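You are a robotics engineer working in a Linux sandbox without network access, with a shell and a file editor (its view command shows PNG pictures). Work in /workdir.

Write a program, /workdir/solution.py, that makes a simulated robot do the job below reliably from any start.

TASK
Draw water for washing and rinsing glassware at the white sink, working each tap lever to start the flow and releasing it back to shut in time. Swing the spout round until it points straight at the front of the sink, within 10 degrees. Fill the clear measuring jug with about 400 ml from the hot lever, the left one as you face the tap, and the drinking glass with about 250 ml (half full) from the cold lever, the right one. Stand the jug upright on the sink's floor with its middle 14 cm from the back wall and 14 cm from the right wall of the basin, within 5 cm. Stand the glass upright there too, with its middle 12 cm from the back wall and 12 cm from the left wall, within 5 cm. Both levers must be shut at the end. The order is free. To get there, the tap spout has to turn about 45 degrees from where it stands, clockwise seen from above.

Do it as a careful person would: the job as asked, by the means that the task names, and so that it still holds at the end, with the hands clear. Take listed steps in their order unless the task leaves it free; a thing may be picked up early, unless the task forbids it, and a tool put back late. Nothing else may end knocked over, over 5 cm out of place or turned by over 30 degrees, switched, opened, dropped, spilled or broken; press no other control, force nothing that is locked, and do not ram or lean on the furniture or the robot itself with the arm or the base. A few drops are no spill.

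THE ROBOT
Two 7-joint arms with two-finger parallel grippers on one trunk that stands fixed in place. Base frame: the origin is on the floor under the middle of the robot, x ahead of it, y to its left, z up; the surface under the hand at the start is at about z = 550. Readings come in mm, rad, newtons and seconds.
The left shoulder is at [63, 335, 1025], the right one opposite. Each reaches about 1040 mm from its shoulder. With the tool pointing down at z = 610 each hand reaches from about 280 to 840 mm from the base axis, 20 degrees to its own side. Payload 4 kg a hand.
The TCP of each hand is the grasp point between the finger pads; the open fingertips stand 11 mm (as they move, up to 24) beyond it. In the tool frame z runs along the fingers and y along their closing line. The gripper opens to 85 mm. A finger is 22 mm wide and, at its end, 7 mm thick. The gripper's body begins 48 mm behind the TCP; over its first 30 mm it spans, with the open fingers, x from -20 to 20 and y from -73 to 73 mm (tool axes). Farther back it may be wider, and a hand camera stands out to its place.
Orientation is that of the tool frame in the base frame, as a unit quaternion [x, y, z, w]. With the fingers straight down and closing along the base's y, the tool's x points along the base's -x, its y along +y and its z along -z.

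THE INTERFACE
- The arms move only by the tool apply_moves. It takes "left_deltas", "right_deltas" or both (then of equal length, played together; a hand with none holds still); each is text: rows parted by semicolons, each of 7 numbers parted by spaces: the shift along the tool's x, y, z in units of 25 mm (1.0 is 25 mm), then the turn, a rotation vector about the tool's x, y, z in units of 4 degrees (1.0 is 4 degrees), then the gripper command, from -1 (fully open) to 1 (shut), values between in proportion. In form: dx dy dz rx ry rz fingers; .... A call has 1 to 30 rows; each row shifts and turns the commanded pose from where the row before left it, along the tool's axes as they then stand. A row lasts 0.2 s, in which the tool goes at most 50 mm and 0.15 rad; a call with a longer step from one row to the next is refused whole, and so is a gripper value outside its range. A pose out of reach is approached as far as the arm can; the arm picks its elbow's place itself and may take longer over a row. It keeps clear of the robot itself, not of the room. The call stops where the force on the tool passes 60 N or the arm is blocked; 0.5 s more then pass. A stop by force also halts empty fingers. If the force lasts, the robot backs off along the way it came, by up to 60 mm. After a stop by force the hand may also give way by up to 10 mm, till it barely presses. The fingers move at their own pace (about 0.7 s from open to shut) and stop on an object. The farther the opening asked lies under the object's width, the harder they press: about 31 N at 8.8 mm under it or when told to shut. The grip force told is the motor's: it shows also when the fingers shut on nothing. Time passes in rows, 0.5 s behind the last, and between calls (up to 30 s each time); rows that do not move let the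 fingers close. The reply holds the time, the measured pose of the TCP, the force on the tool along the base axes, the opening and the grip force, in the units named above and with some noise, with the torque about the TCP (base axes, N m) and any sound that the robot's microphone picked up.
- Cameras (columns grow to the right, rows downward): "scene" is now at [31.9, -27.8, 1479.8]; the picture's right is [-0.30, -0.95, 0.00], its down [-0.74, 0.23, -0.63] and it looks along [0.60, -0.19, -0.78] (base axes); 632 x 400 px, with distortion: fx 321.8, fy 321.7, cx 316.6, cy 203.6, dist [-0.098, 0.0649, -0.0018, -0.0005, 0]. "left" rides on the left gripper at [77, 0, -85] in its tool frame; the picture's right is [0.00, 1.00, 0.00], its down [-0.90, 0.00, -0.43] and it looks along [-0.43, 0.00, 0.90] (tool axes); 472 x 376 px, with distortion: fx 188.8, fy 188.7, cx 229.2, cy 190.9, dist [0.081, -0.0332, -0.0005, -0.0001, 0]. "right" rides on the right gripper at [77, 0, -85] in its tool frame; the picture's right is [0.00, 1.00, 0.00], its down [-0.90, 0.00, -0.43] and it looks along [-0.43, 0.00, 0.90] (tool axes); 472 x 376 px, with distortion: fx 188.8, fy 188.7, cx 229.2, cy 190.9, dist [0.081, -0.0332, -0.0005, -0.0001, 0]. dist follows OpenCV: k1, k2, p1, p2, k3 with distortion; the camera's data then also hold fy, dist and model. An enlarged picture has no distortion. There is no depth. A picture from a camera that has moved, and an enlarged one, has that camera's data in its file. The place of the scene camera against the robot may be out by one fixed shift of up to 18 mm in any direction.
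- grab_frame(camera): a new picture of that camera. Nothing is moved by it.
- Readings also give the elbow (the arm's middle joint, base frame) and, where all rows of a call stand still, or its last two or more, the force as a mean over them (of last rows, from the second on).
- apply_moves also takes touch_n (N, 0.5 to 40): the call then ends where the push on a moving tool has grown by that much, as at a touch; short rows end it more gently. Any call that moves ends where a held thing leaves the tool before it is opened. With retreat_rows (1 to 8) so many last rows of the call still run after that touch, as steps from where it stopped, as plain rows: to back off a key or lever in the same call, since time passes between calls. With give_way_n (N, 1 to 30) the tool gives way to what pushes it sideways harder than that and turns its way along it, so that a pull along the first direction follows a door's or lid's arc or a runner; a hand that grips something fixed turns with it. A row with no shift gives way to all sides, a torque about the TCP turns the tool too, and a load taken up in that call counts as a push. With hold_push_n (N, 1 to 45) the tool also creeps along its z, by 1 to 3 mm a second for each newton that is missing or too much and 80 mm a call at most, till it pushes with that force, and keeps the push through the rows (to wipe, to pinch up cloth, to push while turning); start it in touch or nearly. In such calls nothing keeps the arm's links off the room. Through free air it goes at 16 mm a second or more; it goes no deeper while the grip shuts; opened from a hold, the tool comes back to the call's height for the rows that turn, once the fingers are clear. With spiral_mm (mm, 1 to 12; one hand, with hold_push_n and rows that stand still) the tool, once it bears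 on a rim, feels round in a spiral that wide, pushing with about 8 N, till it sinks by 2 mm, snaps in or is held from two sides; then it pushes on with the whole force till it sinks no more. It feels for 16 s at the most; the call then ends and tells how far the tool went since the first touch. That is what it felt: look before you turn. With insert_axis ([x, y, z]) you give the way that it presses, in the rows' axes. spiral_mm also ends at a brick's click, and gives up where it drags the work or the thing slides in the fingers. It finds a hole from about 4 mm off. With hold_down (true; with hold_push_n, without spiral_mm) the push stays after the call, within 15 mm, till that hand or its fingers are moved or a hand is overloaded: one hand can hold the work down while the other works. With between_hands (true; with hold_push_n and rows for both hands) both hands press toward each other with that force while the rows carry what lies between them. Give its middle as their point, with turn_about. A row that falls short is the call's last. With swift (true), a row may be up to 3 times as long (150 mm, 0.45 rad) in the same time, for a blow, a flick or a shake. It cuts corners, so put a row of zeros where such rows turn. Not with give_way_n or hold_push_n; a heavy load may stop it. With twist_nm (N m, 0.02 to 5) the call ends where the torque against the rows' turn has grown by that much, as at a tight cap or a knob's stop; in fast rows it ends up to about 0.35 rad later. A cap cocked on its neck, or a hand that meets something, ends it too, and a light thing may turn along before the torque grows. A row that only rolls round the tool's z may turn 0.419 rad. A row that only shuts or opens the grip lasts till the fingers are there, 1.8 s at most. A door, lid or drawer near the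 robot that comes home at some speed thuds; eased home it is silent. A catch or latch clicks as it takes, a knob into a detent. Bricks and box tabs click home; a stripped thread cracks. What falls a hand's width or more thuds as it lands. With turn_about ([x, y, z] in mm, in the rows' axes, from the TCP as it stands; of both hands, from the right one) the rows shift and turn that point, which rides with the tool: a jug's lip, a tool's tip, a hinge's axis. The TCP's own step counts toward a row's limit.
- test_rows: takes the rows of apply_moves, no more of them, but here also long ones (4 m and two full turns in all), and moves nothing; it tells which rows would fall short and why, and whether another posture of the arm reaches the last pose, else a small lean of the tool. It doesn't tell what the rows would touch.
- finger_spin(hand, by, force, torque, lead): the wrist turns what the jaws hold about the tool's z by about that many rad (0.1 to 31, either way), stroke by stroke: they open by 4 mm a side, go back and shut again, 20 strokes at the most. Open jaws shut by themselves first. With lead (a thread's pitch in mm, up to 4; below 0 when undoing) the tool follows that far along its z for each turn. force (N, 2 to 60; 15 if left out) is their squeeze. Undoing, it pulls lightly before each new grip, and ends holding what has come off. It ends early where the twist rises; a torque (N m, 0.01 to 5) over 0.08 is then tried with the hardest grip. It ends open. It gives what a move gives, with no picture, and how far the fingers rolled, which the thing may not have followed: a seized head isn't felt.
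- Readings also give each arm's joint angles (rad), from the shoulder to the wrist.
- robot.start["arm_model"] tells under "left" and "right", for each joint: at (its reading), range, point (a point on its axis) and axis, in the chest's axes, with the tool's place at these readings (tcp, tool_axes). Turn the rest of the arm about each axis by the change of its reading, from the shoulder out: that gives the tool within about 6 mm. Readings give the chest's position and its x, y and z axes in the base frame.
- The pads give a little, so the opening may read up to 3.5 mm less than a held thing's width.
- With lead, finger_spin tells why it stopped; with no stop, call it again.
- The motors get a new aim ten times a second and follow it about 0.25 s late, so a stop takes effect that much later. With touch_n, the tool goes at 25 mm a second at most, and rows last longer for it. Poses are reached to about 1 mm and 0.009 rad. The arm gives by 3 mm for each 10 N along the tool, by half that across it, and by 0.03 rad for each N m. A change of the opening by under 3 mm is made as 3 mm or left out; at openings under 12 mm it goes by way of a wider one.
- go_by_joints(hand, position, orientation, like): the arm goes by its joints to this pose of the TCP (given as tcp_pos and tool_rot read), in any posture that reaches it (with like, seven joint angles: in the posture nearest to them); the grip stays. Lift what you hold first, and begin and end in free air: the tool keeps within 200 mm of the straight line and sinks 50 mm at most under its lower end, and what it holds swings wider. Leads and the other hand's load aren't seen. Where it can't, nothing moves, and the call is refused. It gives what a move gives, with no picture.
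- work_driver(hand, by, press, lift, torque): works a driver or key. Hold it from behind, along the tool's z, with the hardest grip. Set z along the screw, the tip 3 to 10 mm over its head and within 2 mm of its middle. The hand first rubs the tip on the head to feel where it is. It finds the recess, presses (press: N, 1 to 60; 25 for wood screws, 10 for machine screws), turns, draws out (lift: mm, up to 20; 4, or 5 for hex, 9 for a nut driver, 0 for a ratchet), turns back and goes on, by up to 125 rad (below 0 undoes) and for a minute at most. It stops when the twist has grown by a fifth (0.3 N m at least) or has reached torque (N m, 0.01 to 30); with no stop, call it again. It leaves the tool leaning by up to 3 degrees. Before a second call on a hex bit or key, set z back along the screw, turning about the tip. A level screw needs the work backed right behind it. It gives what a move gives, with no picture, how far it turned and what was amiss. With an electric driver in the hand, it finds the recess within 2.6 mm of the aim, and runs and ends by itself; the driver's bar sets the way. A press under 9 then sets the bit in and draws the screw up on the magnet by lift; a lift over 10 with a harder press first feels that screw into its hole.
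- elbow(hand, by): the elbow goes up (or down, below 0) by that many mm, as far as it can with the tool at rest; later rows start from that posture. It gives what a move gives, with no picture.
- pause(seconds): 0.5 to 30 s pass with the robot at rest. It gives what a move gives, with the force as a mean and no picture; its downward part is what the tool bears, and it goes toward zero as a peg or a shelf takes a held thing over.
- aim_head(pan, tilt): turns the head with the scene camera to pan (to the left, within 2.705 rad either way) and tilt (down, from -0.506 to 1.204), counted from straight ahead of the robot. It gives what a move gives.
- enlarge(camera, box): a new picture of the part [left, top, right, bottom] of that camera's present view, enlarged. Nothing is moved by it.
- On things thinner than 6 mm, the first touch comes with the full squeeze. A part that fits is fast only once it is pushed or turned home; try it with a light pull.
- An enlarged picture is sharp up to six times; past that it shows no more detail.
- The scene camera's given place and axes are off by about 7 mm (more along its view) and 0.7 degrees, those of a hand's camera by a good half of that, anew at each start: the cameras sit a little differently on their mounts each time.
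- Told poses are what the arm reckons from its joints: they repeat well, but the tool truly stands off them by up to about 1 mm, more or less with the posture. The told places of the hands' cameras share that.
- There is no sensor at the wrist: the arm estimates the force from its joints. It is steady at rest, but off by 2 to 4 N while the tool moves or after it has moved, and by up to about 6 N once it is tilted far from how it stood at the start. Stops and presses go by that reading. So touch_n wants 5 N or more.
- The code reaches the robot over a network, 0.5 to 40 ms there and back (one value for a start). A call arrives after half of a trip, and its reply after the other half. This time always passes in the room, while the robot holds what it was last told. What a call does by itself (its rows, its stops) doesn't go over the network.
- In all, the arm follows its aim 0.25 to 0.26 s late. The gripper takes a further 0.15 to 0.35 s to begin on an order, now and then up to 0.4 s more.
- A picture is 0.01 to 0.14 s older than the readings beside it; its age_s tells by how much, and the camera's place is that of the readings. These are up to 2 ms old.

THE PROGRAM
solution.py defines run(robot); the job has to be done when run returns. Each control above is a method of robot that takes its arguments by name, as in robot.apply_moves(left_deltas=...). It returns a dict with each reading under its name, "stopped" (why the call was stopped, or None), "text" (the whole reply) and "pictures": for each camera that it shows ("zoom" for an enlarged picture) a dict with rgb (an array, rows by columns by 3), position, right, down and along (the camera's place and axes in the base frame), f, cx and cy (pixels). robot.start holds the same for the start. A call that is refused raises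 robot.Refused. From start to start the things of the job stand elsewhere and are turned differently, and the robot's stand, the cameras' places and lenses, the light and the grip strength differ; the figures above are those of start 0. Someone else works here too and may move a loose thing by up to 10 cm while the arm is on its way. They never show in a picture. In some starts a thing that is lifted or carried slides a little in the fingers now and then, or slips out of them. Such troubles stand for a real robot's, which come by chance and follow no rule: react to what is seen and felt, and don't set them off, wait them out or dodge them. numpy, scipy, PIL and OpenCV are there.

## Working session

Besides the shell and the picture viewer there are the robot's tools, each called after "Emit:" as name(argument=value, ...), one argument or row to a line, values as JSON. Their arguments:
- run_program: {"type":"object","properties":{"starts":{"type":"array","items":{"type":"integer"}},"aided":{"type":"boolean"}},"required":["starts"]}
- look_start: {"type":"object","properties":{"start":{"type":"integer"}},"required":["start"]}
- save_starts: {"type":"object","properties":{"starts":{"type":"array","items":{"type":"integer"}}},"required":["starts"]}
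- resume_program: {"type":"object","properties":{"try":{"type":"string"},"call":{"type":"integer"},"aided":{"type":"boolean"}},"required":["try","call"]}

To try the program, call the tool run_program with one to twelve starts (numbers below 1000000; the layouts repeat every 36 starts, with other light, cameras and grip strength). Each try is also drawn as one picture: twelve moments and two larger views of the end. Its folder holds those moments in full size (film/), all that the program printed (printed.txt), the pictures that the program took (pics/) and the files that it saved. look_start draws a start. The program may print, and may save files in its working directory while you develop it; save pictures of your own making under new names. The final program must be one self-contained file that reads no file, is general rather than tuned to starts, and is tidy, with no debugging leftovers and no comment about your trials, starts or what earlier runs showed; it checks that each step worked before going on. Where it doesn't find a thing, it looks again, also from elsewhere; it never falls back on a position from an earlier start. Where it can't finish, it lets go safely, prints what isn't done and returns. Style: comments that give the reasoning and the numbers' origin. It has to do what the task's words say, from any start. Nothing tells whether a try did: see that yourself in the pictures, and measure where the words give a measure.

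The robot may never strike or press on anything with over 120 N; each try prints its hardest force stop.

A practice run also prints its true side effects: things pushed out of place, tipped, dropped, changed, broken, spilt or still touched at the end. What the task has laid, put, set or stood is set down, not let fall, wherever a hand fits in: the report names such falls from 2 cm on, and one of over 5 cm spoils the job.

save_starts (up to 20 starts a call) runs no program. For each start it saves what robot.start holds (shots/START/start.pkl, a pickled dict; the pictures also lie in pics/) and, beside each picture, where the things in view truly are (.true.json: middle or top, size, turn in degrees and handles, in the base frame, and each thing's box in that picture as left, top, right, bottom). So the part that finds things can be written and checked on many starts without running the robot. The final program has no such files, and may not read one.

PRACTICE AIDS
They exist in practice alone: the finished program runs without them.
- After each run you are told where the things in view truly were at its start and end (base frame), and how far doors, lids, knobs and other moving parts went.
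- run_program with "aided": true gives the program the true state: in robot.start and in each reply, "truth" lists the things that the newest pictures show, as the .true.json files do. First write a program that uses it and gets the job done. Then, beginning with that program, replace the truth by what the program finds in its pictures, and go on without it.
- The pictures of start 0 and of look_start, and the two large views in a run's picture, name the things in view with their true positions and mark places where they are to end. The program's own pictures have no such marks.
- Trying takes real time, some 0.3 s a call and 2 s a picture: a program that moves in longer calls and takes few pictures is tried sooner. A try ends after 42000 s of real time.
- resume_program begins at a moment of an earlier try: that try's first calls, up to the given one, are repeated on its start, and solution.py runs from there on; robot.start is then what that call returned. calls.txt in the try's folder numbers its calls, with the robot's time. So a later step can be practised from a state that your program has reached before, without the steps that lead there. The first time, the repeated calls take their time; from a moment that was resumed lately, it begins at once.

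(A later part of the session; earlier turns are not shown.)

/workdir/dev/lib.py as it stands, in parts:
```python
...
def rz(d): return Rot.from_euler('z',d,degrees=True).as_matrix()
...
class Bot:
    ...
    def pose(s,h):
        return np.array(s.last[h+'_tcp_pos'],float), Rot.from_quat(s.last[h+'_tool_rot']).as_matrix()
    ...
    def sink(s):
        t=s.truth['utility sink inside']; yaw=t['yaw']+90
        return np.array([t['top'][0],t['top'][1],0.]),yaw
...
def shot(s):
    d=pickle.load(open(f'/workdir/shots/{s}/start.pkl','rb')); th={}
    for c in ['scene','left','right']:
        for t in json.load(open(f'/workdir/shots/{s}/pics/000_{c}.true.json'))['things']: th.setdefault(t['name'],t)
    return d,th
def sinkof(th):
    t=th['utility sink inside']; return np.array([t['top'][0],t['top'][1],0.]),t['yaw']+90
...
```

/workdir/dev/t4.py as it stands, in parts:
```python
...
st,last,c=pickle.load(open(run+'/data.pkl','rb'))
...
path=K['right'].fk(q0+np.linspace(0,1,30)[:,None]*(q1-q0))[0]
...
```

```bash
cd /workdir; python - <<'E'
import sys; sys.path.insert(0,'dev')
from lib import *
for s in range(36):
    d,th=shot(s); O,yaw=sinkof(th)
    o=''
    for n in('measuring jug','drinking glass'):
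        if n in th:
            t=th[n]; c=rz(-yaw)@(np.array(t['centre'])-O); o+=' %s %s yaw %.0f'%(n[:1],c[:2].round(),(t['yaw']-yaw)%360)
    print(s,O[:2],round(yaw),o)
d,th=shot(0)
print(d['arm_model']); print(d['text'][:3000]); print(d.keys())
for n,t in th.items(): print(t)
E
cat dev/t4.py; cat dev/geo.py; cat mont.py
```

```text
0 [443. -50.] 0  m [-134.  -49.] yaw 4 d [ 17. 166.] yaw 58
1 [493. -50.] 0  m [-141.  -37.] yaw 318 d [-20. 168.] yaw 145
2 [493.  50.] 0  m [-66. -41.] yaw 4 d [53. 80.] yaw 4
3 [443.   0.] 0  m [  -5. -120.] yaw 21 d [ 84. 117.] yaw 311
4 [443.   0.] 0  m [ -57. -166.] yaw 82 d [-38. 169.] yaw 150
5 [493. -50.] 0  m [147.  31.] yaw 283 d [-75. 151.] yaw 324
6 [493.  50.] 0  m [ -15. -145.] yaw 68 d [-54.  89.] yaw 51
7 [443.   0.] 0  m [ 111. -132.] yaw 283 d [-68.  85.] yaw 119
8 [443.   0.] 0  m [-66. -33.] yaw 69 d [130. 134.] yaw 261
9 [443.   0.] 0  m [  22. -111.] yaw 221 d [125. 133.] yaw 33
10 [443.   0.] 0  m [-99. -76.] yaw 224 d [-90. 151.] yaw 224
11 [443.   0.] 0  m [ 64. -69.] yaw 142 d [ 50. 152.] yaw 88
12 [443. -50.] 0  m [-18. -83.] yaw 273 d [110.  83.] yaw 20
13 [443.   0.] 0  m [ 14. -28.] yaw 160 d [128. 114.] yaw 256
14 [596. 111.] -45  m [-74.  31.] yaw 21 d [100. 132.] yaw 63
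15 [543.   0.] 0  m [-107.   40.] yaw 44 d [108. 173.] yaw 267
16 [ 596. -111.] 45  m [131. -93.] yaw 312 d [61. 79.] yaw 253
17 [493.  50.] 0  m [ -98. -102.] yaw 288 d [  9. 191.] yaw 352
18 [443.   0.] 0  m [-28. -56.] yaw 84 d [-33. 202.] yaw 242
19 [493.   0.] 0  m [ 37. -62.] yaw 248 d [171. 124.] yaw 52
20 [443.   0.] 0  m [115. -42.] yaw 20 d [137. 159.] yaw 286
21 [493.   0.] 0  m [ 144. -115.] yaw 125 d [175. 130.] yaw 198
22 [443. -50.] 0  m [ 4. 31.] yaw 96 d [175. 183.] yaw 284
23 [443.   0.] 0  m [  52. -139.] yaw 13 d [-51. 187.] yaw 191
24 [596. -40.] 45  m [-139.  -16.] yaw 246 d [176.  94.] yaw 321
25 [493.   0.] 0  m [125. -50.] yaw 340 d [ 77. 174.] yaw 219
26 [443. -50.] 0  m [-16. -74.] yaw 280 d [154. 144.] yaw 177
27 [443.   0.] 0  m [  98. -146.] yaw 334 d [117.  79.] yaw 301
28 [493. -50.] 0  m [-123.   28.] yaw 136 d [ 33. 201.] yaw 105
29 [443.  50.] 0  m [  13. -148.] yaw 4 d [-17.  89.] yaw 33
30 [493. -50.] 0  m [-153.   17.] yaw 253 d [ 54. 217.] yaw 112
31 [443.   0.] 0  m [ 148. -108.] yaw 209 d [ 91. 109.] yaw 253
32 [493.   0.] 0  m [  47. -128.] yaw 79 d [-130.  140.] yaw 67
33 [443. -50.] 0  m [ -92. -116.] yaw 31 d [-106.   95.] yaw 157
34 [443.  50.] 0  m [ 86. -12.] yaw 265 d [-104.  110.] yaw 144
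35 [443. -50.] 0  m [-29. -82.] yaw 179 d [-63.  81.] yaw 126
{'left': {'at': [0.56985, 0.16738, -0.08657, 1.17042, 0.01449, 1.80467, 2.49058], 'range': [[-3.05433, 3.05433], [-2.19911, 2.19911], [-3.05433, 3.05433], [0.03491, 2.53073], [-3.05433, 3.05433], [-2.04204, 2.04204], [-3.05433, 3.05433]], 'point': [[60.0, 330.0, -128.4], [62.9, 334.5, 0.0], [95.8, 321.0, 207.4], [121.5, 297.0, 415.0], [278.8, 169.0, 463.3], [360.6, 106.3, 487.8], [360.4, 106.2, 320.4]], 'axis': [[0.0, 0.0, -1.0], [0.5394, 0.842, 0.0], [0.1403, -0.0899, 0.986], [0.6092, 0.7929, -0.0144], [0.7734, -0.5901, 0.2315], [0.6067, 0.795, -0.0004], [-0.0005, -0.0001, -1.0]], 'slides': [False, False, False, False, False, False, False], 'tcp': [360.4, 106.2, 178.3], 'tool_axes': [[-1.0, 0.0008, 0.0005], [0.0008, 1.0, -0.0001], [-0.0005, -0.0001, -1.0]]}, 'right': {'at': [0.50807, 0.06859, -0.05253, 1.28474, 0.00367, 1.78879, 2.58291], 'range': [[-3.05433, 3.05433], [-2.19911, 2.19911], [-3.05433, 3.05433], [0.03491, 2.53073], [-3.05433, 3.05433], [-2.04204, 2.04204], [-3.05433, 3.05433]], 'point': [[60.0, -330.0, -128.4], [62.6, -334.7, 0.0], [78.3, -333.3, 209.9], [87.5, -320.8, 419.8], [256.6, -207.4, 464.8], [344.2, -152.3, 487.7], [344.0, -152.2, 320.2]], 'axis': [[0.0, 0.0, 1.0], [-0.4865, 0.8737, 0.0], [-0.0599, -0.0333, -0.9977], [-0.5316, 0.847, 0.0036], [-0.8275, -0.5184, -0.2158], [-0.5309, 0.8474, 0.0], [0.0005, 0.0002, 1.0]], 'slides': [False, False, False, False, False, False, False], 'tcp': [343.9, -152.3, 178.2], 'tool_axes': [[-1.0, -0.0009, 0.0005], [-0.0009, 1.0, -0.0002], [-0.0005, -0.0002, -1.0]]}}
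t: 0.0
left_tcp_pos: [360.3, 106.3, 1203.0]
left_tool_rot: [0.0, 1.0, 0.0, 0.0]
left_wrist_force: [0.0, 0.0, 0.0]
left_moment: [0.0, 0.0, 0.0]
left_width: 85.2
left_finger_force: 0.1
left_joint angles: [0.569, 0.168, -0.087, 1.171, 0.014, 1.805, 2.491]
left_elbow: [121.3, 297.1, 1440.0]
right_tcp_pos: [343.9, -152.2, 1202.9]
right_tool_rot: [-0.001, 1.0, 0.0, 0.0]
right_wrist_force: [0.0, 0.0, 0.0]
right_moment: [0.0, 0.0, 0.0]
right_width: 85.2
right_finger_force: 0.2
right_joint angles: [0.508, 0.068, -0.052, 1.285, 0.003, 1.789, 2.583]
right_elbow: [87.9, -321.1, 1445.0]
chest position: [-0.1, 0.1, 1024.7]
chest axes: [[1.0, 0.0004, 0.0], [-0.0004, 1.0, 0.0], [0.0, 0.0, 1.0]]
head pan, tilt: [-0.305, 0.895]
dict_keys(['stopped', 'text', 't', 'left_tcp_pos', 'left_tool_rot', 'left_wrist_force', 'left_moment', 'left_width', 'left_finger_force', 'left_joint angles', 'left_elbow', 'right_tcp_pos', 'right_tool_rot', 'right_wrist_force', 'right_moment', 'right_width', 'right_finger_force', 'right_joint angles', 'right_elbow', 'chest position', 'chest axes', 'head pan, tilt', 'pictures', 'arm_model'])
{'name': 'tap spout', 'centre': [690.0, -105.0, 1130.0], 'handles': [[611.0, -184.0, 1093.0]], 'moves': 'turns', 'axis': [0.0, 0.0, 1.0], 'pivot': [745.0, -50.0, 950.0], 'now': 45.0, 'shut_open': [0.0, 60.0], 'box': [223, 22, 308, 129]}
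{'name': 'measuring jug', 'centre': [309.0, -99.0, 622.0], 'size': [173.0, 120.0, 145.0], 'yaw': 4.0, 'tilt': 0, 'foot_top_z': [550.0, 695.0], 'handles': [[389.0, -93.0, 630.0]], 'box': [293, 282, 343, 338]}
{'name': 'utility sink inside', 'top': [443.0, -50.0, 550.0], 'size': [504.0, 434.0], 'yaw': -90.0}
{'name': 'drinking glass', 'centre': [460.0, 116.0, 624.0], 'size': [72.0, 70.0, 148.0], 'yaw': 58.0, 'tilt': 0, 'foot_top_z': [550.0, 698.0], 'box': [208, 268, 245, 311]}
import sys,glob; sys.path.insert(0,'/workdir/dev')
from lib import *
run=sorted(glob.glob('runs/008*'))[0]
st,last,c=pickle.load(open(run+'/data.pkl','rb'))
from see import *
v=View(c);P,T,r=placed(SINK,543,0,0)
s_,q=best_fit(lambda G:v.support(P-G[:,None],T,r),np.zeros(3),[48]*3,[4]*3); c['position']=c['position']+s_
def hand(w):
    f=[(0,s*y,z,r) for s in(1,-1) for y,z,r in((w/2+4,13-w/7,11),(w/2+10,-15-w/9,16),(w/4+32,-42-w/12,21),(45,-76,23))]
    return np.array(f+[(0,0,-75,27),(0,0,-105,42),(0,0,-145,42),(0,0,-190,42),(0,0,-230,42),(0,0,-270,45),(82,0,-97,25),(56,25,-157,28),(56,-25,-157,28)])
def spheres(K,q):
    p,R,P,A=[x[0] for x in K.fk(q)]; H=hand(85)
    S=list(H[:,:3]@R.T+p); r=list(H[:,3])
    for t in np.linspace(0,1,6): S.append(P[5]+(P[3]-P[5])*t); r.append(58 if t==0 else 72 if t==1 else 50)
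    for t in np.linspace(.2,.8,4): S.append(P[3]+(P[1]-P[3])*t); r.append(58)
    return np.array(S),np.array(r)
K={h:Kin(st,h) for h in('left','right')}
im=cv2.resize(cv2.convertScaleAbs(c['rgb'][...,::-1],alpha=1.8),None,fx=2,fy=2,interpolation=cv2.INTER_CUBIC)
for h in K:
    S,r=spheres(K[h],np.array(last[h+'_joint angles']))
    for s,rr in zip(S,r):
        d=s-c['position']; 
        if d@c['along']<100: continue
        a=unit(np.cross(d,[0,0,1]));b=unit(np.cross(d,a));t=np.linspace(0,2*np.pi,30)[:,None]
        uv=project(c,s+rr*(a*np.cos(t)+b*np.sin(t)))*2+.5
        if np.abs(uv).max()<3000: cv2.polylines(im,[uv.astype(np.int32)],True,(0,255,0),1)
q0=np.array(st['right_joint angles']);q1=np.array(last['right_joint angles'])
path=K['right'].fk(q0+np.linspace(0,1,30)[:,None]*(q1-q0))[0]
fs=sorted(glob.glob(run+'/film/*.png'));print(fs)
fr=[]
for f in [fs[i] for i in(2,4,6,8)]:
    g=cv2.convertScaleAbs(cv2.imread(f),alpha=1.8)
    cv2.polylines(g,[project(c,path).astype(np.int32)],False,(0,0,255),1); fr.append(g[:250,300:616])
cv2.imwrite('/tmp/m.png',np.vstack([im,np.hstack(fr)]))
import sys; sys.path.insert(0,'/workdir/dev')
from lib import *
from scipy.ndimage import maximum_filter
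zs=np.arange(820,880,1.)
edges={'front':(lambda a,t,z:(-a,t*200,z),np.arange(215,275,1.)),'left':(lambda a,t,z:(t*180,a,z),np.arange(245,305,1.)),'right':(lambda a,t,z:(t*180,-a,z),np.arange(245,305,1.)),'back':(lambda a,t,z:(a,t*220,z),np.arange(220,380,1.)),
'deckL':(lambda a,t,z:(300+t*40,a,z),np.arange(255,305,1.)),'deckR':(lambda a,t,z:(300+t*40,-a,z),np.arange(255,305,1.))}
acc={k:0 for k in edges}
for s in range(36):
    d,th=shot(s);O,yaw=sinkof(th);S=rz(yaw)
    for n,c in d['pictures'].items():
        g=np.log(cv2.GaussianBlur(c['rgb'].astype(np.float32).mean(2),(0,0),0.7)+10)
        for k,(f,a) in edges.items():
            A,Z,T=np.meshgrid(a,zs,np.linspace(-1,1,20),indexing='ij')
            P=np.stack(np.broadcast_arrays(*f(A,T,Z)),-1)@S.T+O
            P2=np.stack(np.broadcast_arrays(*f(A+2,T,Z)),-1)@S.T+O
            P3=np.stack(np.broadcast_arrays(*f(A,T+.01,Z)),-1)@S.T+O
            uv=project(c,P);t=project(c,P3)-uv;t/=np.linalg.norm(t,axis=-1,keepdims=True);nn=np.stack([-t[...,1],t[...,0]],-1)
            nn*=np.sign((nn*(project(c,P2)-uv)).sum(-1,keepdims=True))
            a1,a2=samp(g,uv-nn),samp(g,uv+nn)
            v=np.where((a1>2)&(a2>2),np.clip(a1-a2,-.3,.3),0).mean(-1)
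            acc[k]=acc[k]+v
for k,(f,a) in edges.items():
    for sg in (1,-1):
        M=sg*acc[k]/108; pk=np.argwhere((M==maximum_filter(M,9))&(M>0.4*M.max()))
        print(k,sg,[(a[i],zs[j],round(float(M[i,j]),3)) for i,j in sorted(pk,key=lambda x:-M[x[0],x[1]])[:3]])
import sys,cv2,numpy as np
# usage: mont.py out cols gain files...
out=sys.argv[1];cols=int(sys.argv[2]);gain=sys.argv[3]
ims=[]
for f in sys.argv[4:]:
    im=cv2.imread(f)
    if gain=='a':
        lo,hi=np.percentile(im,[0.5,99.7]); im=np.clip((im-lo)*255./(hi-lo),0,255).astype(np.uint8)
    else: im=np.clip(im*float(gain),0,255).astype(np.uint8)
    cv2.putText(im,f.split('/')[-1][:-4],(3,12),0,0.45,(0,255,255),1)
    ims.append(im)
h=max(i.shape[0] for i in ims);w=max(i.shape[1] for i in ims)
rows=(len(ims)+cols-1)//cols
M=np.zeros((rows*h,cols*w,3),np.uint8)
for k,i in enumerate(ims):
    M[k//cols*h:k//cols*h+i.shape[0],k%cols*w:k%cols*w+i.shape[1]]=i
cv2.imwrite(out,M)
```

View /workdir/start0/pics/000_scene.png

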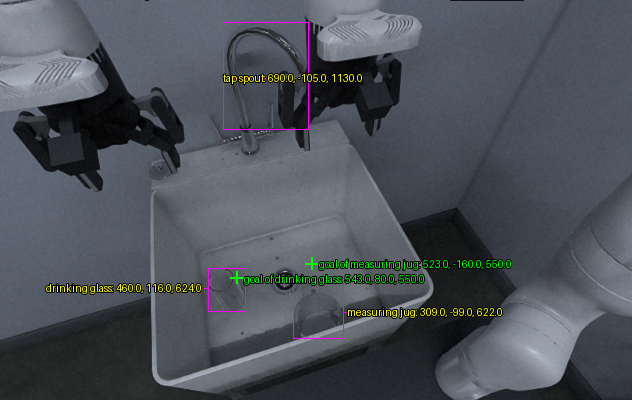

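```bash
mkdir -p /workdir/src; cd /workdir/src
cat > a_head.py <<'E'
"""Draw water into a measuring jug and a drinking glass at a sink.

The spout is swung to the front first. Then one hand holds a vessel under it,
just off the floor, and weighs what comes in while the other hand works the
lever; the vessel is stood at its place afterwards.

Lengths are in mm and angles in degrees (joint angles in rad). Once the sink is
found, everything is in its frame: the origin lies under the basin's middle,
x points to the back wall, y to the left as one faces the tap, and z is the
height in the robot's base frame.
"""
from dataclasses import dataclass

import cv2
import numpy as np
from scipy.spatial.transform import Rotation

HANDS = ("left", "right")
X, Y, Z = np.eye(3)

# Measures of the sink and the tap.
FLOOR, RIM, BACK_WALL = 550., 862., 355.
BASIN = np.array([217., 252.])      # half the floor; the walls lean out above it
TAP = np.array([302., 0., 0.])      # the spout's upright axis
SPOUT_REACH, BEND_Z, OUTLET_Z, PIPE = 190., 1118., 1065., 12.
AXLE = TAP + 910 * Z                # the levers tip forward about y through here
LEVER_FOOT, LEVER_TOP = np.array([302., 64., 920.]), np.array([302., 75., 990.])
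VESSEL_TOP = 698.


class Trouble(Exception):
    """A step did not work; the job goes on from a fresh look."""


@dataclass
class Vessel:
    """What is known of the jug or the glass. Its own x points to the handle."""
    name: str
    wanted: float           # ml
    side: int               # of its lever: +1 left (hot), -1 right (cold)
    goal: np.ndarray        # for the middle of its bounding box
    middle: float           # of that box, from the body's axis along its x
    posts: np.ndarray       # x, radius of upright cylinders that cover it
    pinch: float            # radius where a wall is pinched; 0: held round the body
    grip_z: float
    opening: float
    held_width: tuple
    pose: np.ndarray = None     # x, y of the body's axis, and yaw
    ml: float = 0.

    def off_goal(self):
        middle = self.pose[:2] + self.middle * heading(self.pose[2])[:2]
        return np.linalg.norm(middle - self.goal)

    def filled(self):
        return self.ml > .94 * self.wanted


def make_vessels():
    # The goals are the task's distances from the back and the side walls.
    jug = Vessel("jug", 400., +1, (BASIN - 140) * [1, -1], 15.,
                 np.array([[0, 61], [-60, 13], [72, 12], [90, 12]]),
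                 pinch=57., grip_z=678., opening=40., held_width=(0., 9.))
    glass = Vessel("glass", 250., -1, BASIN - 120, 0., np.array([[0, 36]]),
                   pinch=0., grip_z=676., opening=85., held_width=(62., 73.))
    return [glass, jug]


# ------------------------------------------------------------------ geometry

def unit(v):
    return v / (np.linalg.norm(v, axis=-1, keepdims=True) + 1e-9)


def wrap(degrees):
    return (degrees + 180) % 360 - 180


def spin(axis, degrees):
    """Rotation matrices about one axis, for any array of angles."""
    k = np.cross(np.eye(3), axis)
    a = np.radians(degrees)[..., None, None]
    return np.eye(3) + np.sin(a) * k + (1 - np.cos(a)) * (k @ k)


def heading(degrees):
    return spin(Z, degrees)[..., 0]


def apply(R, v):
    return (R @ v[..., None])[..., 0]


def turn_between(R, S):
    """Rotation vectors (rad, in the outer frame) that take the axes R to S."""
    D = S @ R.swapaxes(-1, -2)
    sine = (D[..., [2, 0, 1], [1, 2, 0]] - D[..., [1, 2, 0], [2, 0, 1]]) / 2
    cosine = (np.trace(D, axis1=-2, axis2=-1) - 1) / 2
    return unit(sine) * np.arctan2(np.linalg.norm(sine, axis=-1), cosine)[..., None]


def tool_axes(azimuth, tilt):
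    """Fingers down and closing level, leant by tilt toward the azimuth.

    The hand's camera is on the low side for a positive tilt.
    """
    return spin(Z, azimuth) @ spin(Y, -tilt) @ np.diag([-1., 1., -1.])


def axes_across(z, rod):
    """Tool axes with the fingers along z, closing square to a rod."""
    y = unit(np.cross(z, rod))
    return np.stack([np.cross(y, z), y, z], -1)


def between(keys, steps):
    """Even steps through the keys, which run along the last axis but one."""
    n = keys.shape[-2]
    at = np.linspace(0, n - 1, (n - 1) * steps + 1)
    return np.maximum(0, 1 - np.abs(at[:, None] - np.arange(n))) @ keys


def outlet(angle):
    """The point under the spout's mouth; angle 0 is straight at the front."""
    return TAP - SPOUT_REACH * heading(angle)


def spout_line(angle):
    """The pipe's middle line: riser, half circle, mouth."""
    a, r = np.radians(np.linspace(0, 180, 17)), SPOUT_REACH / 2
    bend = np.c_[r * np.cos(a) - r, 0 * a, BEND_Z + r * np.sin(a)]
    line = np.vstack([[0, 0, 945], bend, [-SPOUT_REACH, 0, OUTLET_Z]])
    return line @ spin(Z, angle).T + TAP


class Frame:
    """A level frame with its origin at x, y of the base frame."""

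    def __init__(self, x=0., y=0., yaw=0.):
        self.origin, self.axes = np.array([x, y, 0.]), spin(Z, yaw)

    def inward(self, points):
        return (np.asarray(points, float) - self.origin) @ self.axes

    def outward(self, points):
        return points @ self.axes.T + self.origin


E
cat > b_plan.py <<'E'
# ------------------------------------------------------- arms and obstacles

def hand_balls(opening):
    """Balls (x, y, z, radius; tool frame) round the fingers, the gripper's
    body, the camera and its box."""
    w = opening
    finger = [(w / 2 + 4, 13 - w / 7, 11), (w / 2 + 10, -15 - w / 9, 16),
              (w / 4 + 32, -42 - w / 12, 21), (45, -76, 23)]
    fingers = [(0, s * y, z, r) for s in (1, -1) for y, z, r in finger]
    body = [(0, 0, -75, 27)] + [(0, 0, z, 43) for z in (-105, -145, -190, -230, -270)]
    camera = [(82, 0, -97, 25), (56, 25, -157, 28), (56, -25, -157, 28)]
    return np.array(fingers + body + camera, float)


def carried(balls, p, R):
    """Centres of tool-frame balls at the tool poses p, R."""
    return balls[..., :3] @ R.swapaxes(-1, -2) + p[..., None, :]


class Arm:
    """Kinematics of one arm in a given frame, for many postures at once."""

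    # Radii of balls from the wrist to the elbow, then on toward the shoulder.
    LINK_RADII = np.array([58, 50, 50, 50, 55, 78, 60, 58, 58.])

    def __init__(self, start, hand, frame):
        model = start["arm_model"][hand]
        chest = np.array(start["chest axes"])
        self.at = np.array(model["at"])
        self.low, self.high = np.array(model["range"]).T
        self.points = frame.inward(model["point"] @ chest + start["chest position"])
        self.tcp = frame.inward(model["tcp"] @ chest + start["chest position"])
        self.axes = unit(model["axis"] @ chest @ frame.axes)
        self.tool = (model["tool_axes"] @ chest @ frame.axes).T

    def forward(self, q):
        """TCP, tool axes, joint points and joint axes for postures q."""
        R, shift = np.eye(3), np.zeros(q.shape[:-1] + (3,))
        points, axes = np.zeros((2,) + q.shape + (3,))
        for i in range(7):
            points[..., i, :] = R @ self.points[i] + shift
            axes[..., i, :] = R @ self.axes[i]
            R = R @ spin(self.axes[i], np.degrees(q[..., i] - self.at[i]))
            shift = points[..., i, :] - R @ self.points[i]
        return R @ self.tcp + shift, R @ self.tool, points, axes

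    def inverse(self, q, p, R, steps):
        """Postures at the poses p, R by the least joint motion from q, which is
        how the arm follows rows, and whether they get there. 300 mm weigh as
        much as one rad."""
        for _ in range(steps):
            tcp, tool, points, axes = self.forward(q)
            miss = np.concatenate([(p - tcp) / 300, turn_between(tool, R)], -1)
            Jt = np.concatenate([np.cross(axes, tcp[..., None, :] - points) / 300, axes], -1)
            damped = Jt.swapaxes(-1, -2) @ Jt + 1e-3 * np.eye(6)
            dq = (Jt @ np.linalg.solve(damped, miss[..., None]))[..., 0]
            dq /= np.maximum(1, 2 * np.abs(dq).max(-1, keepdims=True))
            q = np.clip(q + dq, self.low, self.high)
        return q, np.linalg.norm(miss, axis=-1) < .01

    def follow(self, q, p, R):
        """Postures along ways of poses (ways by steps), and which get through."""
        postures, through = [], True
        for k in range(p.shape[1]):
            q, there = self.inverse(q, p[:, k], R[:, k], 3)
            postures.append(q)
            through = through & there
        return np.stack(postures, 1), through

    def links(self, points):
        wrist, elbow, shoulder = (points[..., i, None, :] for i in (5, 3, 1))
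        return np.concatenate([wrist + np.linspace(0, 1, 6)[:, None] * (elbow - wrist),
                               elbow + np.array([[.2], [.4], [.6]]) * (shoulder - elbow)], -2)

    def balls(self, q):
        """Balls round the whole arm in one posture, with the fingers open."""
        p, R, points, _ = self.forward(q)
        hand = hand_balls(85)
        base = between(points[[0, 1, 3]], 5)[:7]
        return np.vstack([np.c_[carried(hand, p, R), hand[:, 3]],
                          np.c_[self.links(points), self.LINK_RADII],
                          np.c_[base, np.full(len(base), 62)]])

    def clearance(self, q, room, opening):
        """Room (mm) left round the hand and round the links at postures q."""
        p, R, points, _ = self.forward(q)
        hand, links = hand_balls(opening), self.links(points)
        centres = carried(hand, p, R)
        # The hand can fold back on to its own shoulder and upper arm.
        own = between(points[..., [0, 1, 3], :], 2)[..., None, :4, :]
        fold = np.linalg.norm(centres[..., None, :] - own, axis=-1).min(-1) - hand[:, 3] - 60
        return (np.minimum(room.clearance(centres, hand[:, 3]), fold.min(-1)),
                room.clearance(links, self.LINK_RADII))


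def prism(beside, above):
    """Signed distance to a solid, from those to its outline and to its top."""
    return (np.hypot(np.maximum(beside, 0), np.maximum(above, 0))
            + np.minimum(np.maximum(beside, above), 0))


def beside_box(points, middle, half, corner=25.):
    d = np.abs(points[..., :2] - middle) - half + corner
    return prism(d[..., 0], d[..., 1]) - corner


@dataclass
class Room:
    """What a hand has to keep clear of, besides the sink and the wall."""
    frame: Frame
    floor: float
    posts: np.ndarray       # upright cylinders: x, y, radius, top
    balls: np.ndarray       # x, y, z, radius

    def clearance(self, centres, radii):
        """The least gap of each set of balls (along the last axis but one)."""
        centres = centres.astype(np.float32)
        x, y, z = np.moveaxis(centres, -1, 0)
        wall = np.maximum(-beside_box(centres, 0, BASIN), beside_box(centres, (50, 0), (300, 282)))
        # The robot's chest is a plate under the shoulders.
        chest = beside_box(self.frame.outward(centres), 0, (140, 400))
        gap = np.minimum.reduce([prism(wall, z - RIM), prism(chest, z - 900),
                                 z - self.floor, BACK_WALL - x])
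        for px, py, radius, top in self.posts.astype(np.float32):
            gap = np.minimum(gap, prism(np.hypot(x - px, y - py) - radius, z - top))
        for bx, by, bz, radius in self.balls.astype(np.float32):
            gap = np.minimum(gap, np.sqrt((x - bx)**2 + (y - by)**2 + (z - bz)**2) - radius)
        return (gap - radii).min(-1)


# ------------------------------------------------------------------ planning

# Gaps (mm) that a way must leave, and those beyond which more is no better.
# The hand's place is known to a few mm; the elbow strays more from the plan.
HAND_GAP, HAND_PLENTY, LINK_GAP, LINK_PLENTY = 7., 25., 18., 50.


@dataclass
class Way:
    """One planned run of tool poses, picked from many tried."""
    hand: str
    index: int              # which of those tried
    p: np.ndarray
    R: np.ndarray
    q: np.ndarray
    merit: float


def short_of(value, plenty, least):
    """0 with plenty, 1 at the least that will do, and infinite below that."""
    lack = np.maximum(0, (plenty - value) / (plenty - least))
    return np.where(lack > 1, np.inf, lack**2)


def hand_clearance(room, p, R, opening):
    balls = hand_balls(opening)
    return room.clearance(carried(balls, p, R), balls[:, 3]).min(-1)


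def best_ways(hand, arm, now, room, p, R, opening, cost, rng):
    """Rank ways of tool poses (ways by steps) for one arm, best first.

    Each is tried from the present posture and from random ones, since the
    posture in which the arm starts a way settles where its elbow goes.
    """
    cost = cost + 2 * short_of(hand_clearance(room, p, R, opening), HAND_PLENTY, HAND_GAP)
    usable = np.flatnonzero(np.isfinite(cost))
    if not len(usable):
        return []
    chance = np.exp(-cost[usable])
    picks = rng.choice(usable, 2500, p=chance / chance.sum())
    spread = rng.uniform(0, 1, (len(picks), 1)) * [.9, .7, 1.2, .6, 2., 1.5, 2.5]
    seeds = np.clip(now + spread * rng.normal(size=spread.shape), arm.low + .3, arm.high - .3)
    q, there = arm.inverse(seeds, p[picks, 0], R[picks, 0], 25)
    there &= arm.clearance(q, room, opening)[1] > LINK_GAP
    picks, q = picks[there], q[there]
    q, through = arm.follow(q, p[picks], R[picks])
    # Near a joint's limit, a straight wrist (joint 6) or a straight elbow
    # (joint 4) the arm swings its elbow in ways that can't be foreseen.
    cost = (cost[picks] + np.where(through, 0, np.inf)
            + short_of(np.minimum(q - arm.low, arm.high - q).min((1, 2)), .5, .12)
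            + 1.5 * short_of(np.abs(q[..., 5]).min(1), .9, .3)
            + short_of(q[..., 3].min(1), .9, .4)
            + .15 * np.linalg.norm(np.diff(q, axis=1), axis=2).sum(1)
            + .12 * np.linalg.norm((q[:, 0] - now) * JOINT_WEIGHT, axis=1))
    best = [i for i in np.argsort(cost)[:250] if np.isfinite(cost[i])]
    if not best:
        return []
    hand_gap, link_gap = arm.clearance(q[best], room, opening)
    cost[best] += (2 * short_of(link_gap.min(1), LINK_PLENTY, LINK_GAP)
                   + np.where(hand_gap.min(1) > HAND_GAP - 2, 0, np.inf))
    return [Way(hand, picks[i], p[picks[i]], R[picks[i]], q[i], -cost[i])
            for i in sorted(best, key=lambda i: cost[i]) if np.isfinite(cost[i])]


JOINT_WEIGHT = np.array([1.5, 1.5, 1.2, 1.2, .8, .8, .5])   # by how much each swings


def joint_route(arm, start, end, room, opening, rng):
    """Postures to go through from start to end, or None.

    The straight way is bent at three points, by chance and keeping what is
    better, till it leaves plenty of room or gets no better.
    """
    def gaps(routes, steps):
        hand_gap, link_gap = arm.clearance(between(routes, steps), room, opening)
        return np.minimum(hand_gap, link_gap - 10)

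    route = between(np.array([start, end]), 4)
    # Next to its ends a route can't have more room than the ends have.
    first, last = gaps(route[[0, -1]], 1)
    ramp = np.linspace(0, 120, 41)
    wanted = np.minimum(45, np.minimum(first + ramp, last + ramp[::-1]))
    bends = np.array([[0, 1, .6, .3, 0], [0, .5, 1, .5, 0], [0, .3, .6, 1, 0],
                      [0, 1, 0, 0, 0], [0, 0, 0, 1, 0]]).T
    for attempt in range(16):
        lack = (wanted - gaps(route, 10)).max()
        if lack < 5 + 1.5 * attempt:
            break
        size = rng.uniform(0, 1, (120, 1, 1))**2 * (rng.random((120, 5, 1)) < .4) * .7
        size[0] = 0
        routes = route + bends @ (size * rng.normal(size=(120, 5, 7)) / JOINT_WEIGHT)
        routes[:, 1:-1] = np.clip(routes[:, 1:-1], arm.low + .1, arm.high - .1)
        lack = np.maximum(0, wanted - gaps(routes, 10))
        length = np.linalg.norm(np.diff(routes, axis=1) * JOINT_WEIGHT, axis=2)
        route = routes[np.argmin(lack.max(1) + 3 * lack.mean(1) + 4 * (length**2).sum(1)**.5)]
    return route if gaps(route, 40).min() > min(15, first - 2, last - 2) else None


E
cd /workdir; python - <<'E'
import sys; sys.path.insert(0,'dev')
from lib import *
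print(set((shot(s)[1].get('tap spout',{}).get('now')) for s in range(36)))
d=pickle.load(open('runs/007_start36/data.pkl','rb'))
for k,v in d.items():
    if isinstance(v,dict) and 'rgb' in v: print(k,v['rgb'].shape,{a:b for a,b in v.items() if a!='rgb'})
for t in d['truth'].values(): print(t)
E
```

```text
{45.0}
r0 (376, 472, 3) {'position': array([ 345.4,  -89.4, 1177. ]), 'right': array([-0.31,  0.95,  0.01]), 'down': array([0.92, 0.3 , 0.27]), 'along': array([ 0.25,  0.09, -0.96]), 'f': 188.8, 'cx': 229.2, 'cy': 190.9, 'fy': 188.7, 'dist': array([ 0.08, -0.03, -0.  , -0.  ,  0.  ]), 'model': 'radial', 'age_s': 0.022}
r0z (376, 472, 3) {'position': array([ 345.4,  -89.4, 1177. ]), 'right': array([-0.31,  0.95,  0.01]), 'down': array([0.92, 0.3 , 0.27]), 'along': array([ 0.25,  0.09, -0.96]), 'f': 312.1, 'cx': 220.8, 'cy': 234.4, 'age_s': 0.042}
s (400, 632, 3) {'position': array([  26.6,  -41.1, 1480. ]), 'right': array([-0.45, -0.9 ,  0.  ]), 'down': array([-0.7 ,  0.35, -0.63]), 'along': array([ 0.56, -0.28, -0.78]), 'f': 289.0, 'cx': 316.6, 'cy': 203.6, 'fy': 289.0, 'dist': array([-0.1 ,  0.06, -0.  , -0.  ,  0.  ]), 'model': 'radial', 'age_s': 0.031}
tap (396, 632, 3) {'position': array([  26.6,  -41.1, 1480. ]), 'right': array([-0.45, -0.9 ,  0.  ]), 'down': array([-0.7 ,  0.35, -0.63]), 'along': array([ 0.56, -0.28, -0.78]), 'f': 529.2, 'cx': 529.8, 'cy': 348.8, 'age_s': 0.028}
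sz (396, 632, 3) {'position': array([  26.6,  -41.1, 1480. ]), 'right': array([-0.45, -0.9 ,  0.  ]), 'down': array([-0.7 ,  0.35, -0.63]), 'along': array([ 0.56, -0.28, -0.78]), 'f': 526.1, 'cx': 416.4, 'cy': 28.6, 'age_s': 0.014}
l0 (376, 472, 3) {'position': array([ 383.2,   24.6, 1096.8]), 'right': array([0.23, 0.97, 0.  ]), 'down': array([ 0.94, -0.23,  0.27]), 'along': array([ 0.26, -0.06, -0.96]), 'f': 188.8, 'cx': 229.2, 'cy': 190.9, 'fy': 188.7, 'dist': array([ 0.08, -0.03, -0.  , -0.  ,  0.  ]), 'model': 'radial', 'age_s': 0.037}
l0z (376, 472, 3) {'position': array([ 383.2,   24.6, 1096.8]), 'right': array([0.23, 0.97, 0.  ]), 'down': array([ 0.94, -0.23,  0.27]), 'along': array([ 0.26, -0.06, -0.96]), 'f': 267.6, 'cx': 298.7, 'cy': 242.8, 'age_s': 0.013}
{'name': 'tap spout', 'centre': [690.0, -105.0, 1130.0], 'handles': [[611.0, -184.0, 1093.0]], 'moves': 'turns', 'axis': [0.0, 0.0, 1.0], 'pivot': [745.0, -50.0, 950.0], 'now': 45.0, 'shut_open': [0.0, 60.0]}
{'name': 'measuring jug', 'centre': [309.0, -99.0, 622.0], 'size': [173.0, 120.0, 145.0], 'yaw': 4.0, 'tilt': 0, 'foot_top_z': [550.0, 695.0], 'handles': [[389.0, -93.0, 630.0]]}
{'name': 'utility sink inside', 'top': [443.0, -50.0, 550.0], 'size': [504.0, 434.0], 'yaw': -90.0}
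{'name': 'drinking glass', 'centre': [460.0, 116.0, 624.0], 'size': [72.0, 70.0, 148.0], 'yaw': 58.0, 'tilt': 0, 'foot_top_z': [550.0, 698.0]}
{'name': 'cold tap', 'centre': [745.0, -114.0, 931.0], 'handles': [[745.0, -122.0, 975.0]], 'moves': 'turns', 'axis': [0.0, -1.0, 0.0], 'pivot': [745.0, -91.0, 910.0], 'now': 0.0, 'shut_open': [0.0, 85.0]}
{'name': 'hot tap', 'centre': [745.0, 14.0, 931.0], 'handles': [[745.0, 22.0, 975.0]], 'moves': 'turns', 'axis': [0.0, -1.0, 0.0], 'pivot': [745.0, -9.0, 910.0], 'now': 0.0, 'shut_open': [0.0, 85.0]}
{'name': 'plug', 'centre': [742.0, 199.0, 873.0], 'size': [68.0, 68.0, 27.0], 'yaw': -90.0, 'tilt': 0, 'foot_top_z': [860.0, 887.0], 'handles': [[742.0, 199.0, 882.0]]}
```

```bash
cd /workdir; ls -la src; wc -l src/*; tail -5 src/b_plan.py; cat src/a_head.py src/b_plan.py > /tmp/x.py && python -c "
import sys; sys.path.insert(0,'/tmp'); import x; print(x.make_vessels()[0].goal, x.make_vessels()[1].goal)"; cat runs/006_start2/printed.txt | cut -c1-260 | head -50
```

```text
total 28
drwxr-xr-x 2 agent agent  4096 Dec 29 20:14 .
drwxr-xr-x 8 agent agent  4096 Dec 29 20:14 ..
-rw-r--r-- 1 agent agent  5098 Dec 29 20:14 a_head.py
-rw-r--r-- 1 agent agent 10701 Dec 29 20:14 b_plan.py
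  148 src/a_head.py
  229 src/b_plan.py
  377 total
        length = np.linalg.norm(np.diff(routes, axis=1) * JOINT_WEIGHT, axis=2)
        route = routes[np.argmin(lack.max(1) + 3 * lack.mean(1) + 4 * (length**2).sum(1)**.5)]
    return route if gaps(route, 40).min() > min(15, first - 2, last - 2) else None


[ 97. 132.] [  77. -112.]
t1.9 left p [ 331.2  300.  1200. ] err [1.2 0.  0. ] F [-1.2, 0.4, 0.2]  M [-0.2, -0.22, -0.19] w 85.2 0.1 q [0.677, -0.11, 0.487, 1.457, 0.052, 1.782, 2.96] el [30.0, 362.0, 1443.1]  
t7.7 right p [ 593.9 -150.8 1129.3] err [-0.3 -0.   0.1] F [0.3, 3.3, 2.9]  M [-0.5, 0.65, -0.67] w 85.2 0.0 q [0.108, 0.211, 0.23, 2.063, -1.756, 0.876, 2.199] el [150.1, -326.1, 1436.0]  
t9.6 right p [ 661.2  -84.  1094.2] err [ 0.55  0.35 -0.8 ] F [-0.2, 2.8, 0.5]  M [-0.33, 0.3, -0.74] w 85.2 0.0 q [0.23, 0.403, 0.173, 1.915, -1.958, 0.759, 2.29] el [223.1, -298.0, 1411.0]  
t11.1 right p [ 660.7  -84.7 1094.6]  F [0.3, 4.8, -0.4] [0.26, 4.36, -0.08] M [-0.3, 0.01, -0.99] w 22.4 30.3 q [0.23, 0.398, 0.175, 1.911, -1.946, 0.75, 2.279] el [221.0, -298.0, 1412.0]  
t12.4 right p [ 639.9  -60.  1094.3] err [ 0.54 -1.02 -0.7 ] F [-1.0, 0.7, 1.8]  M [-0.35, 0.27, -0.88] w 22.4 30.2 q [0.478, 0.325, 0.225, 2.04, -2.449, 0.55, 2.576] el [182.9, -272.1, 1423.1]  
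t14.1 right p [ 616.5  -14.9 1094.9] err [ 0.04  0.08 -0.1 ] F [0.4, -0.4, -0.5]  M [-0.4, 0.6, -0.82] w 22.4 30.1 q [1.351, 0.433, 0.951, 2.058, -3.042, 0.389, 2.691] el [107.0, -154.8, 1405.0]  
t19.3 right p [ 606.3   32.2 1095.6] err [ 0.58 -1.24  0.6 ] F [0.5, 0.6, 2.2]  M [-0.3, 0.77, -0.82] w 22.4 30.1 q [1.719, 1.267, 1.881, 1.85, -1.686, 0.625, 0.522] el [14.2, 71.1, 1145.1]  
t20.2 right p [ 605.1   51.2 1095.5] err [0.1 1.2 0.5] F [2.9, -0.2, 1.6]  M [-0.13, 0.58, -0.6] w 22.4 29.4 q [1.724, 1.321, 1.899, 1.733, -1.408, 0.627, 0.15] el [11.0, 75.8, 1123.1]  
0 {'name': 'tap spout', 'centre': [717.0, 50.0, 1130.0], 'handles': [[605.0, 51.0, 1093.0]], 'moves': 'turns', 'axis': [0.0, 0.0, 1.0], 'pivot': [795.0, 50.0, 950.0], 'now': -0.4, 'shut_open': [0.0, 60.0]}
t21.1 right p [ 605.5   63.2 1095.4] err [ 0.04 -0.05  0.4 ] F [3.3, -0.3, 1.2]  M [0.0, 0.52, -0.5] w 22.4 29.4 q [1.703, 1.386, 1.953, 1.632, -1.26, 0.716, -0.089] el [18.9, 83.0, 1096.9]  
-4 {'name': 'tap spout', 'centre': [717.0, 55.0, 1130.0], 'handles': [[605.0, 63.0, 1093.0]], 'moves': 'turns', 'axis': [0.0, 0.0, 1.0], 'pivot': [795.0, 50.0, 950.0], 'now': -4.0, 'shut_open': [0.0, 60.0]}
t22.0 right p [ 604.8   52.4 1095.5] err [-0.2  2.4  0.5] F [4.5, 3.2, 2.1]  M [-0.03, 0.42, -0.38] w 22.4 29.9 q [1.733, 1.307, 1.876, 1.747, -1.429, 0.59, 0.188] el [7.1, 75.0, 1129.0]  
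0 {'name': 'tap spout', 'centre': [717.0, 51.0, 1130.0], 'handles': [[605.0, 52.0, 1093.0]], 'moves': 'turns', 'axis': [0.0, 0.0, 1.0], 'pivot': [795.0, 50.0, 950.0], 'now': -0.7, 'shut_open': [0.0, 60.0]}
t24.0 right p [ 604.7   52.  1096.2]  F [-0.8, 1.9, 1.9] [-0.62, 1.84, 1.66] M [-0.06, 0.4, -0.42] w 84.8 0.0 q [1.733, 1.309, 1.878, 1.744, -1.422, 0.592, 0.178] el [7.0, 74.9, 1127.8]  
t26.7 right p [ 509.8   48.3 1128.2] err [-1.23 -1.7  -1.  ] F [-0.3, 0.5, 1.0]  M [-0.1, 0.42, -0.26] w 84.8 0.1 q [1.719, 1.621, 2.459, 1.833, -1.532, 1.229, 0.134] el [14.0, 88.2, 998.9]  
t28.4 right p [ 441.7 -179.7 1150.6] err [-1.3  0.3  0.6] F [-0.9, 1.1, 2.4]  M [-0.09, 0.48, -0.36] w 84.8 0.1 q [1.702, 1.318, 2.724, 2.388, -1.497, 1.353, 0.99] el [24.1, 76.9, 1127.9]  
t33.5 right p [ 733.3  -50.9 1032.9] err [0.78 0.24 0.05] F [1.1, 2.3, 0.5]  M [-0.24, 0.38, -0.56] w 84.8 0.0 q [0.963, 0.714, 1.03, 1.566, -1.475, 0.634, 0.993] el [226.0, -105.1, 1339.1]  
t34.8 right p [ 732.7  -51.  1033. ]  F [1.4, 2.6, 1.8] [1.41, 2.62, 1.69] M [-0.34, 0.56, -0.55] w 40.0 0.0 q [0.965, 0.712, 1.028, 1.567, -1.477, 0.632, 0.993] el [225.8, -105.1, 1339.9]  
t41.1 left p [479.  168.6 978. ] err [-0.2   0.03  0.07] F [-0.7, -0.4, -1.3]  M [-0.17, -0.16, -0.07] w 85.2 0.0 q [-0.707, 0.229, -1.086, 2.267, 0.621, 0.098, 2.772] el [123.0, 395.0, 1436.1]  
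t43.7 left p [502.3 154.6 736.8] err [ 0.83 -1.11 -0.48] F [-1.5, 0.6, -0.1]  M [-0.16, -0.21, 0.13] w 85.2 0.1 q [0.6, 0.951, 0.443, 2.409, 0.482, -0.976, 2.765] el [346.8, 140.0, 1266.9]  
t45.4 left p [546.  130.8 676.6] err [0.  0.8 0.6] F [-1.5, 0.4, -0.6]  M [-0.15, -0.11, 0.01] w 85.2 0.1 q [0.613, 1.115, 0.403, 2.208, 0.422, -0.934, 2.716] el [374.2, 117.0, 1207.1]  
t47.0 left p [545.7 131.  676.8]  F [-1.4, 0.6, -0.5] [-1.5, 0.49, -0.51] M [-0.15, -0.12, -0.02] w 85.2 0.0 q [0.613, 1.115, 0.405, 2.208, 0.421, -0.934, 2.716] el [373.1, 117.2, 1207.9]  
t48.8 left p [545.7 131.1 676.6]  F [-1.0, 0.2, -0.5] [-1.23, 0.17, -0.48] M [-0.13, -0.09, -0.05] w 68.3 29.7 q [0.613, 1.117, 0.405, 2.208, 0.421, -0.935, 2.716] el [374.0, 117.1, 1207.0]  
t49.7 left p [545.4 130.3 691.2] err [-0.6  0.3  0.2] F [-0.5, -0.8, -4.0]  M [-0.17, -0.3, -0.13] w 68.3 29.5 q [0.616, 1.072, 0.41, 2.224, 0.438, -0.908, 2.707] el [365.9, 120.0, 1224.0]  
t51.2 left p [545.5 130.2 691. ]  F [-0.6, -0.7, -4.0] [-0.52, -0.68, -3.97] M [-0.17, -0.34, -0.12] w 68.3 29.8 q [0.616, 1.073, 0.41, 2.222, 0.438, -0.909, 2.707] el [366.2, 120.2, 1223.0]  
t53.3 left p [598.9  53.5 690.9] err [-0.1 -0.5 -0.1] F [-1.5, 0.6, -3.1]  M [-0.22, -0.39, -0.02] w 68.3 29.6 q [0.709, 1.068, 0.365, 1.974, 0.403, -0.639, 2.597] el [344.9, 94.0, 1225.1]  
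t54.8 right p [795.1 -22.9 974.7] err [ 0.1 -0.9 -0.3] F [-0.9, 2.1, 1.9]  M [-0.16, 0.4, -0.58] w 40.0 0.1 q [0.845, 0.902, 0.935, 1.365, -1.545, 0.614, 0.948] el [287.0, -86.0, 1281.0]  
t56.1 right p [795.6 -22.6 974.4]  F [1.0, 0.4, 1.0] [0.04, 1.13, 1.62] M [-0.21, 0.53, -0.44] w 12.8 29.6 q [0.848, 0.906, 0.939, 1.363, -1.538, 0.611, 0.942] el [287.0, -84.1, 1279.9]  
57.6 [-1.43, 0.05, -3.21] [-0.29, -0.36, -0.01] [599.8, 53.5, 691.2]
59.1 [-1.46, 0.06, -3.23] [-0.31, -0.38, -0.01] [599.8, 53.5, 691.2]
60.6 [-1.44, 0.08, -3.23] [-0.32, -0.38, -0.02] [599.8, 53.5, 691.2]
62.1 [-1.42, 0.1, -3.23] [-0.33, -0.4, -0.05] [599.9, 53.5, 691.2]
63.6 [-1.43, 0.11, -3.22] [-0.3, -0.4, -0.01] [599.8, 53.5, 691.2]
65.1 [-1.42, 0.09, -3.22] [-0.29, -0.39, -0.01] [599.8, 53.5, 691.2]
t66.7 right p [775.4 -22.9 972. ] err [ 2.63 -0.9   0.92] F [9.8, 0.9, 0.2]  M [-0.26, 0.02, -0.6] w 12.8 29.6 q [1.094, 1.121, 1.225, 1.723, -2.573, 0.764, 1.731] el [243.0, 4.0, 1203.0]  
t66.7 left p [599.9  53.5 690.9]  F [-1.5, 0.0, -3.3]  M [-0.3, -0.39, 0.01] w 68.3 29.7 q [0.707, 1.068, 0.365, 1.972, 0.405, -0.639, 2.597] el [344.9, 94.0, 1225.1]  
68.2 [-1.4, 0.08, -3.42] [-0.29, -0.38, 0.0] [600.0, 53.5, 691.0]
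69.8 [-1.41, 0.07, -3.55] [-0.32, -0.38, -0.03] [600.0, 53.5, 690.9]
71.3 [-1.41, 0.07, -3.7] [-0.3, -0.39, -0.01] [600.0, 53.5, 690.9]
72.8 [-1.39, 0.07, -3.93] [-0.29, -0.39, 0.01] [600.0, 53.5, 690.8]
74.3 [-1.4, 0.09, -4.07] [-0.3, -0.41, -0.01] [600.0, 53.5, 690.8]
75.8 [-1.39, 0.09, -4.22] [-0.33, -0.38, -0.03] [600.0, 53.5, 690.7]
{'name': 'cold tap', 'centre': [789.0, -14.0, 930.0], 'handles': [[775.0, -22.0, 972.0]], 'moves': 'turns', 'axis': [0.0, -1.0, 0.0], 'pivot': [795.0, 9.0, 910.0], 'now': 17.9, 'shut_open': [0.0, 85.0]} {'name': 'drinking glass', 'centre': [601.0, 53.0, 638.0]
t77.4 right p [792.1 -22.5 975. ] err [-2.9 -0.5  0. ] F [-0.3, -1.2, 2.9]  M [-0.96, 0.14, -0.34] w 12.8 29.8 q [0.888, 0.932, 1.026, 1.37, -1.573, 0.661, 0.935] el [282.1, -71.0, 1270.9]  
78.9 [-1.36, -0.03, -4.57] [-0.31, -0.41, -0.02] [599.9, 53.5, 690.9]
80.4 [-1.39, -0.06, -4.56] [-0.32, -0.38, 0.01] [599.9, 53.5, 690.8]
81.9 [-1.34, -0.07, -4.59] [-0.3, -0.41, 0.02] [599.9, 53.5, 690.8]
83.4 [-1.31, -0.08, -4.57] [-0.33, -0.37, -0.02] [599.9, 53.5, 690.8]
85.0 [-1.33, -0.09, -4.55] [-0.28, -0.39, -0.01] [599.9, 53.5, 690.8]
86.5 [-1.32, -0.08, -4.54] [-0.3, -0.36, -0.02] [599.9, 53.5, 690.8]
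```

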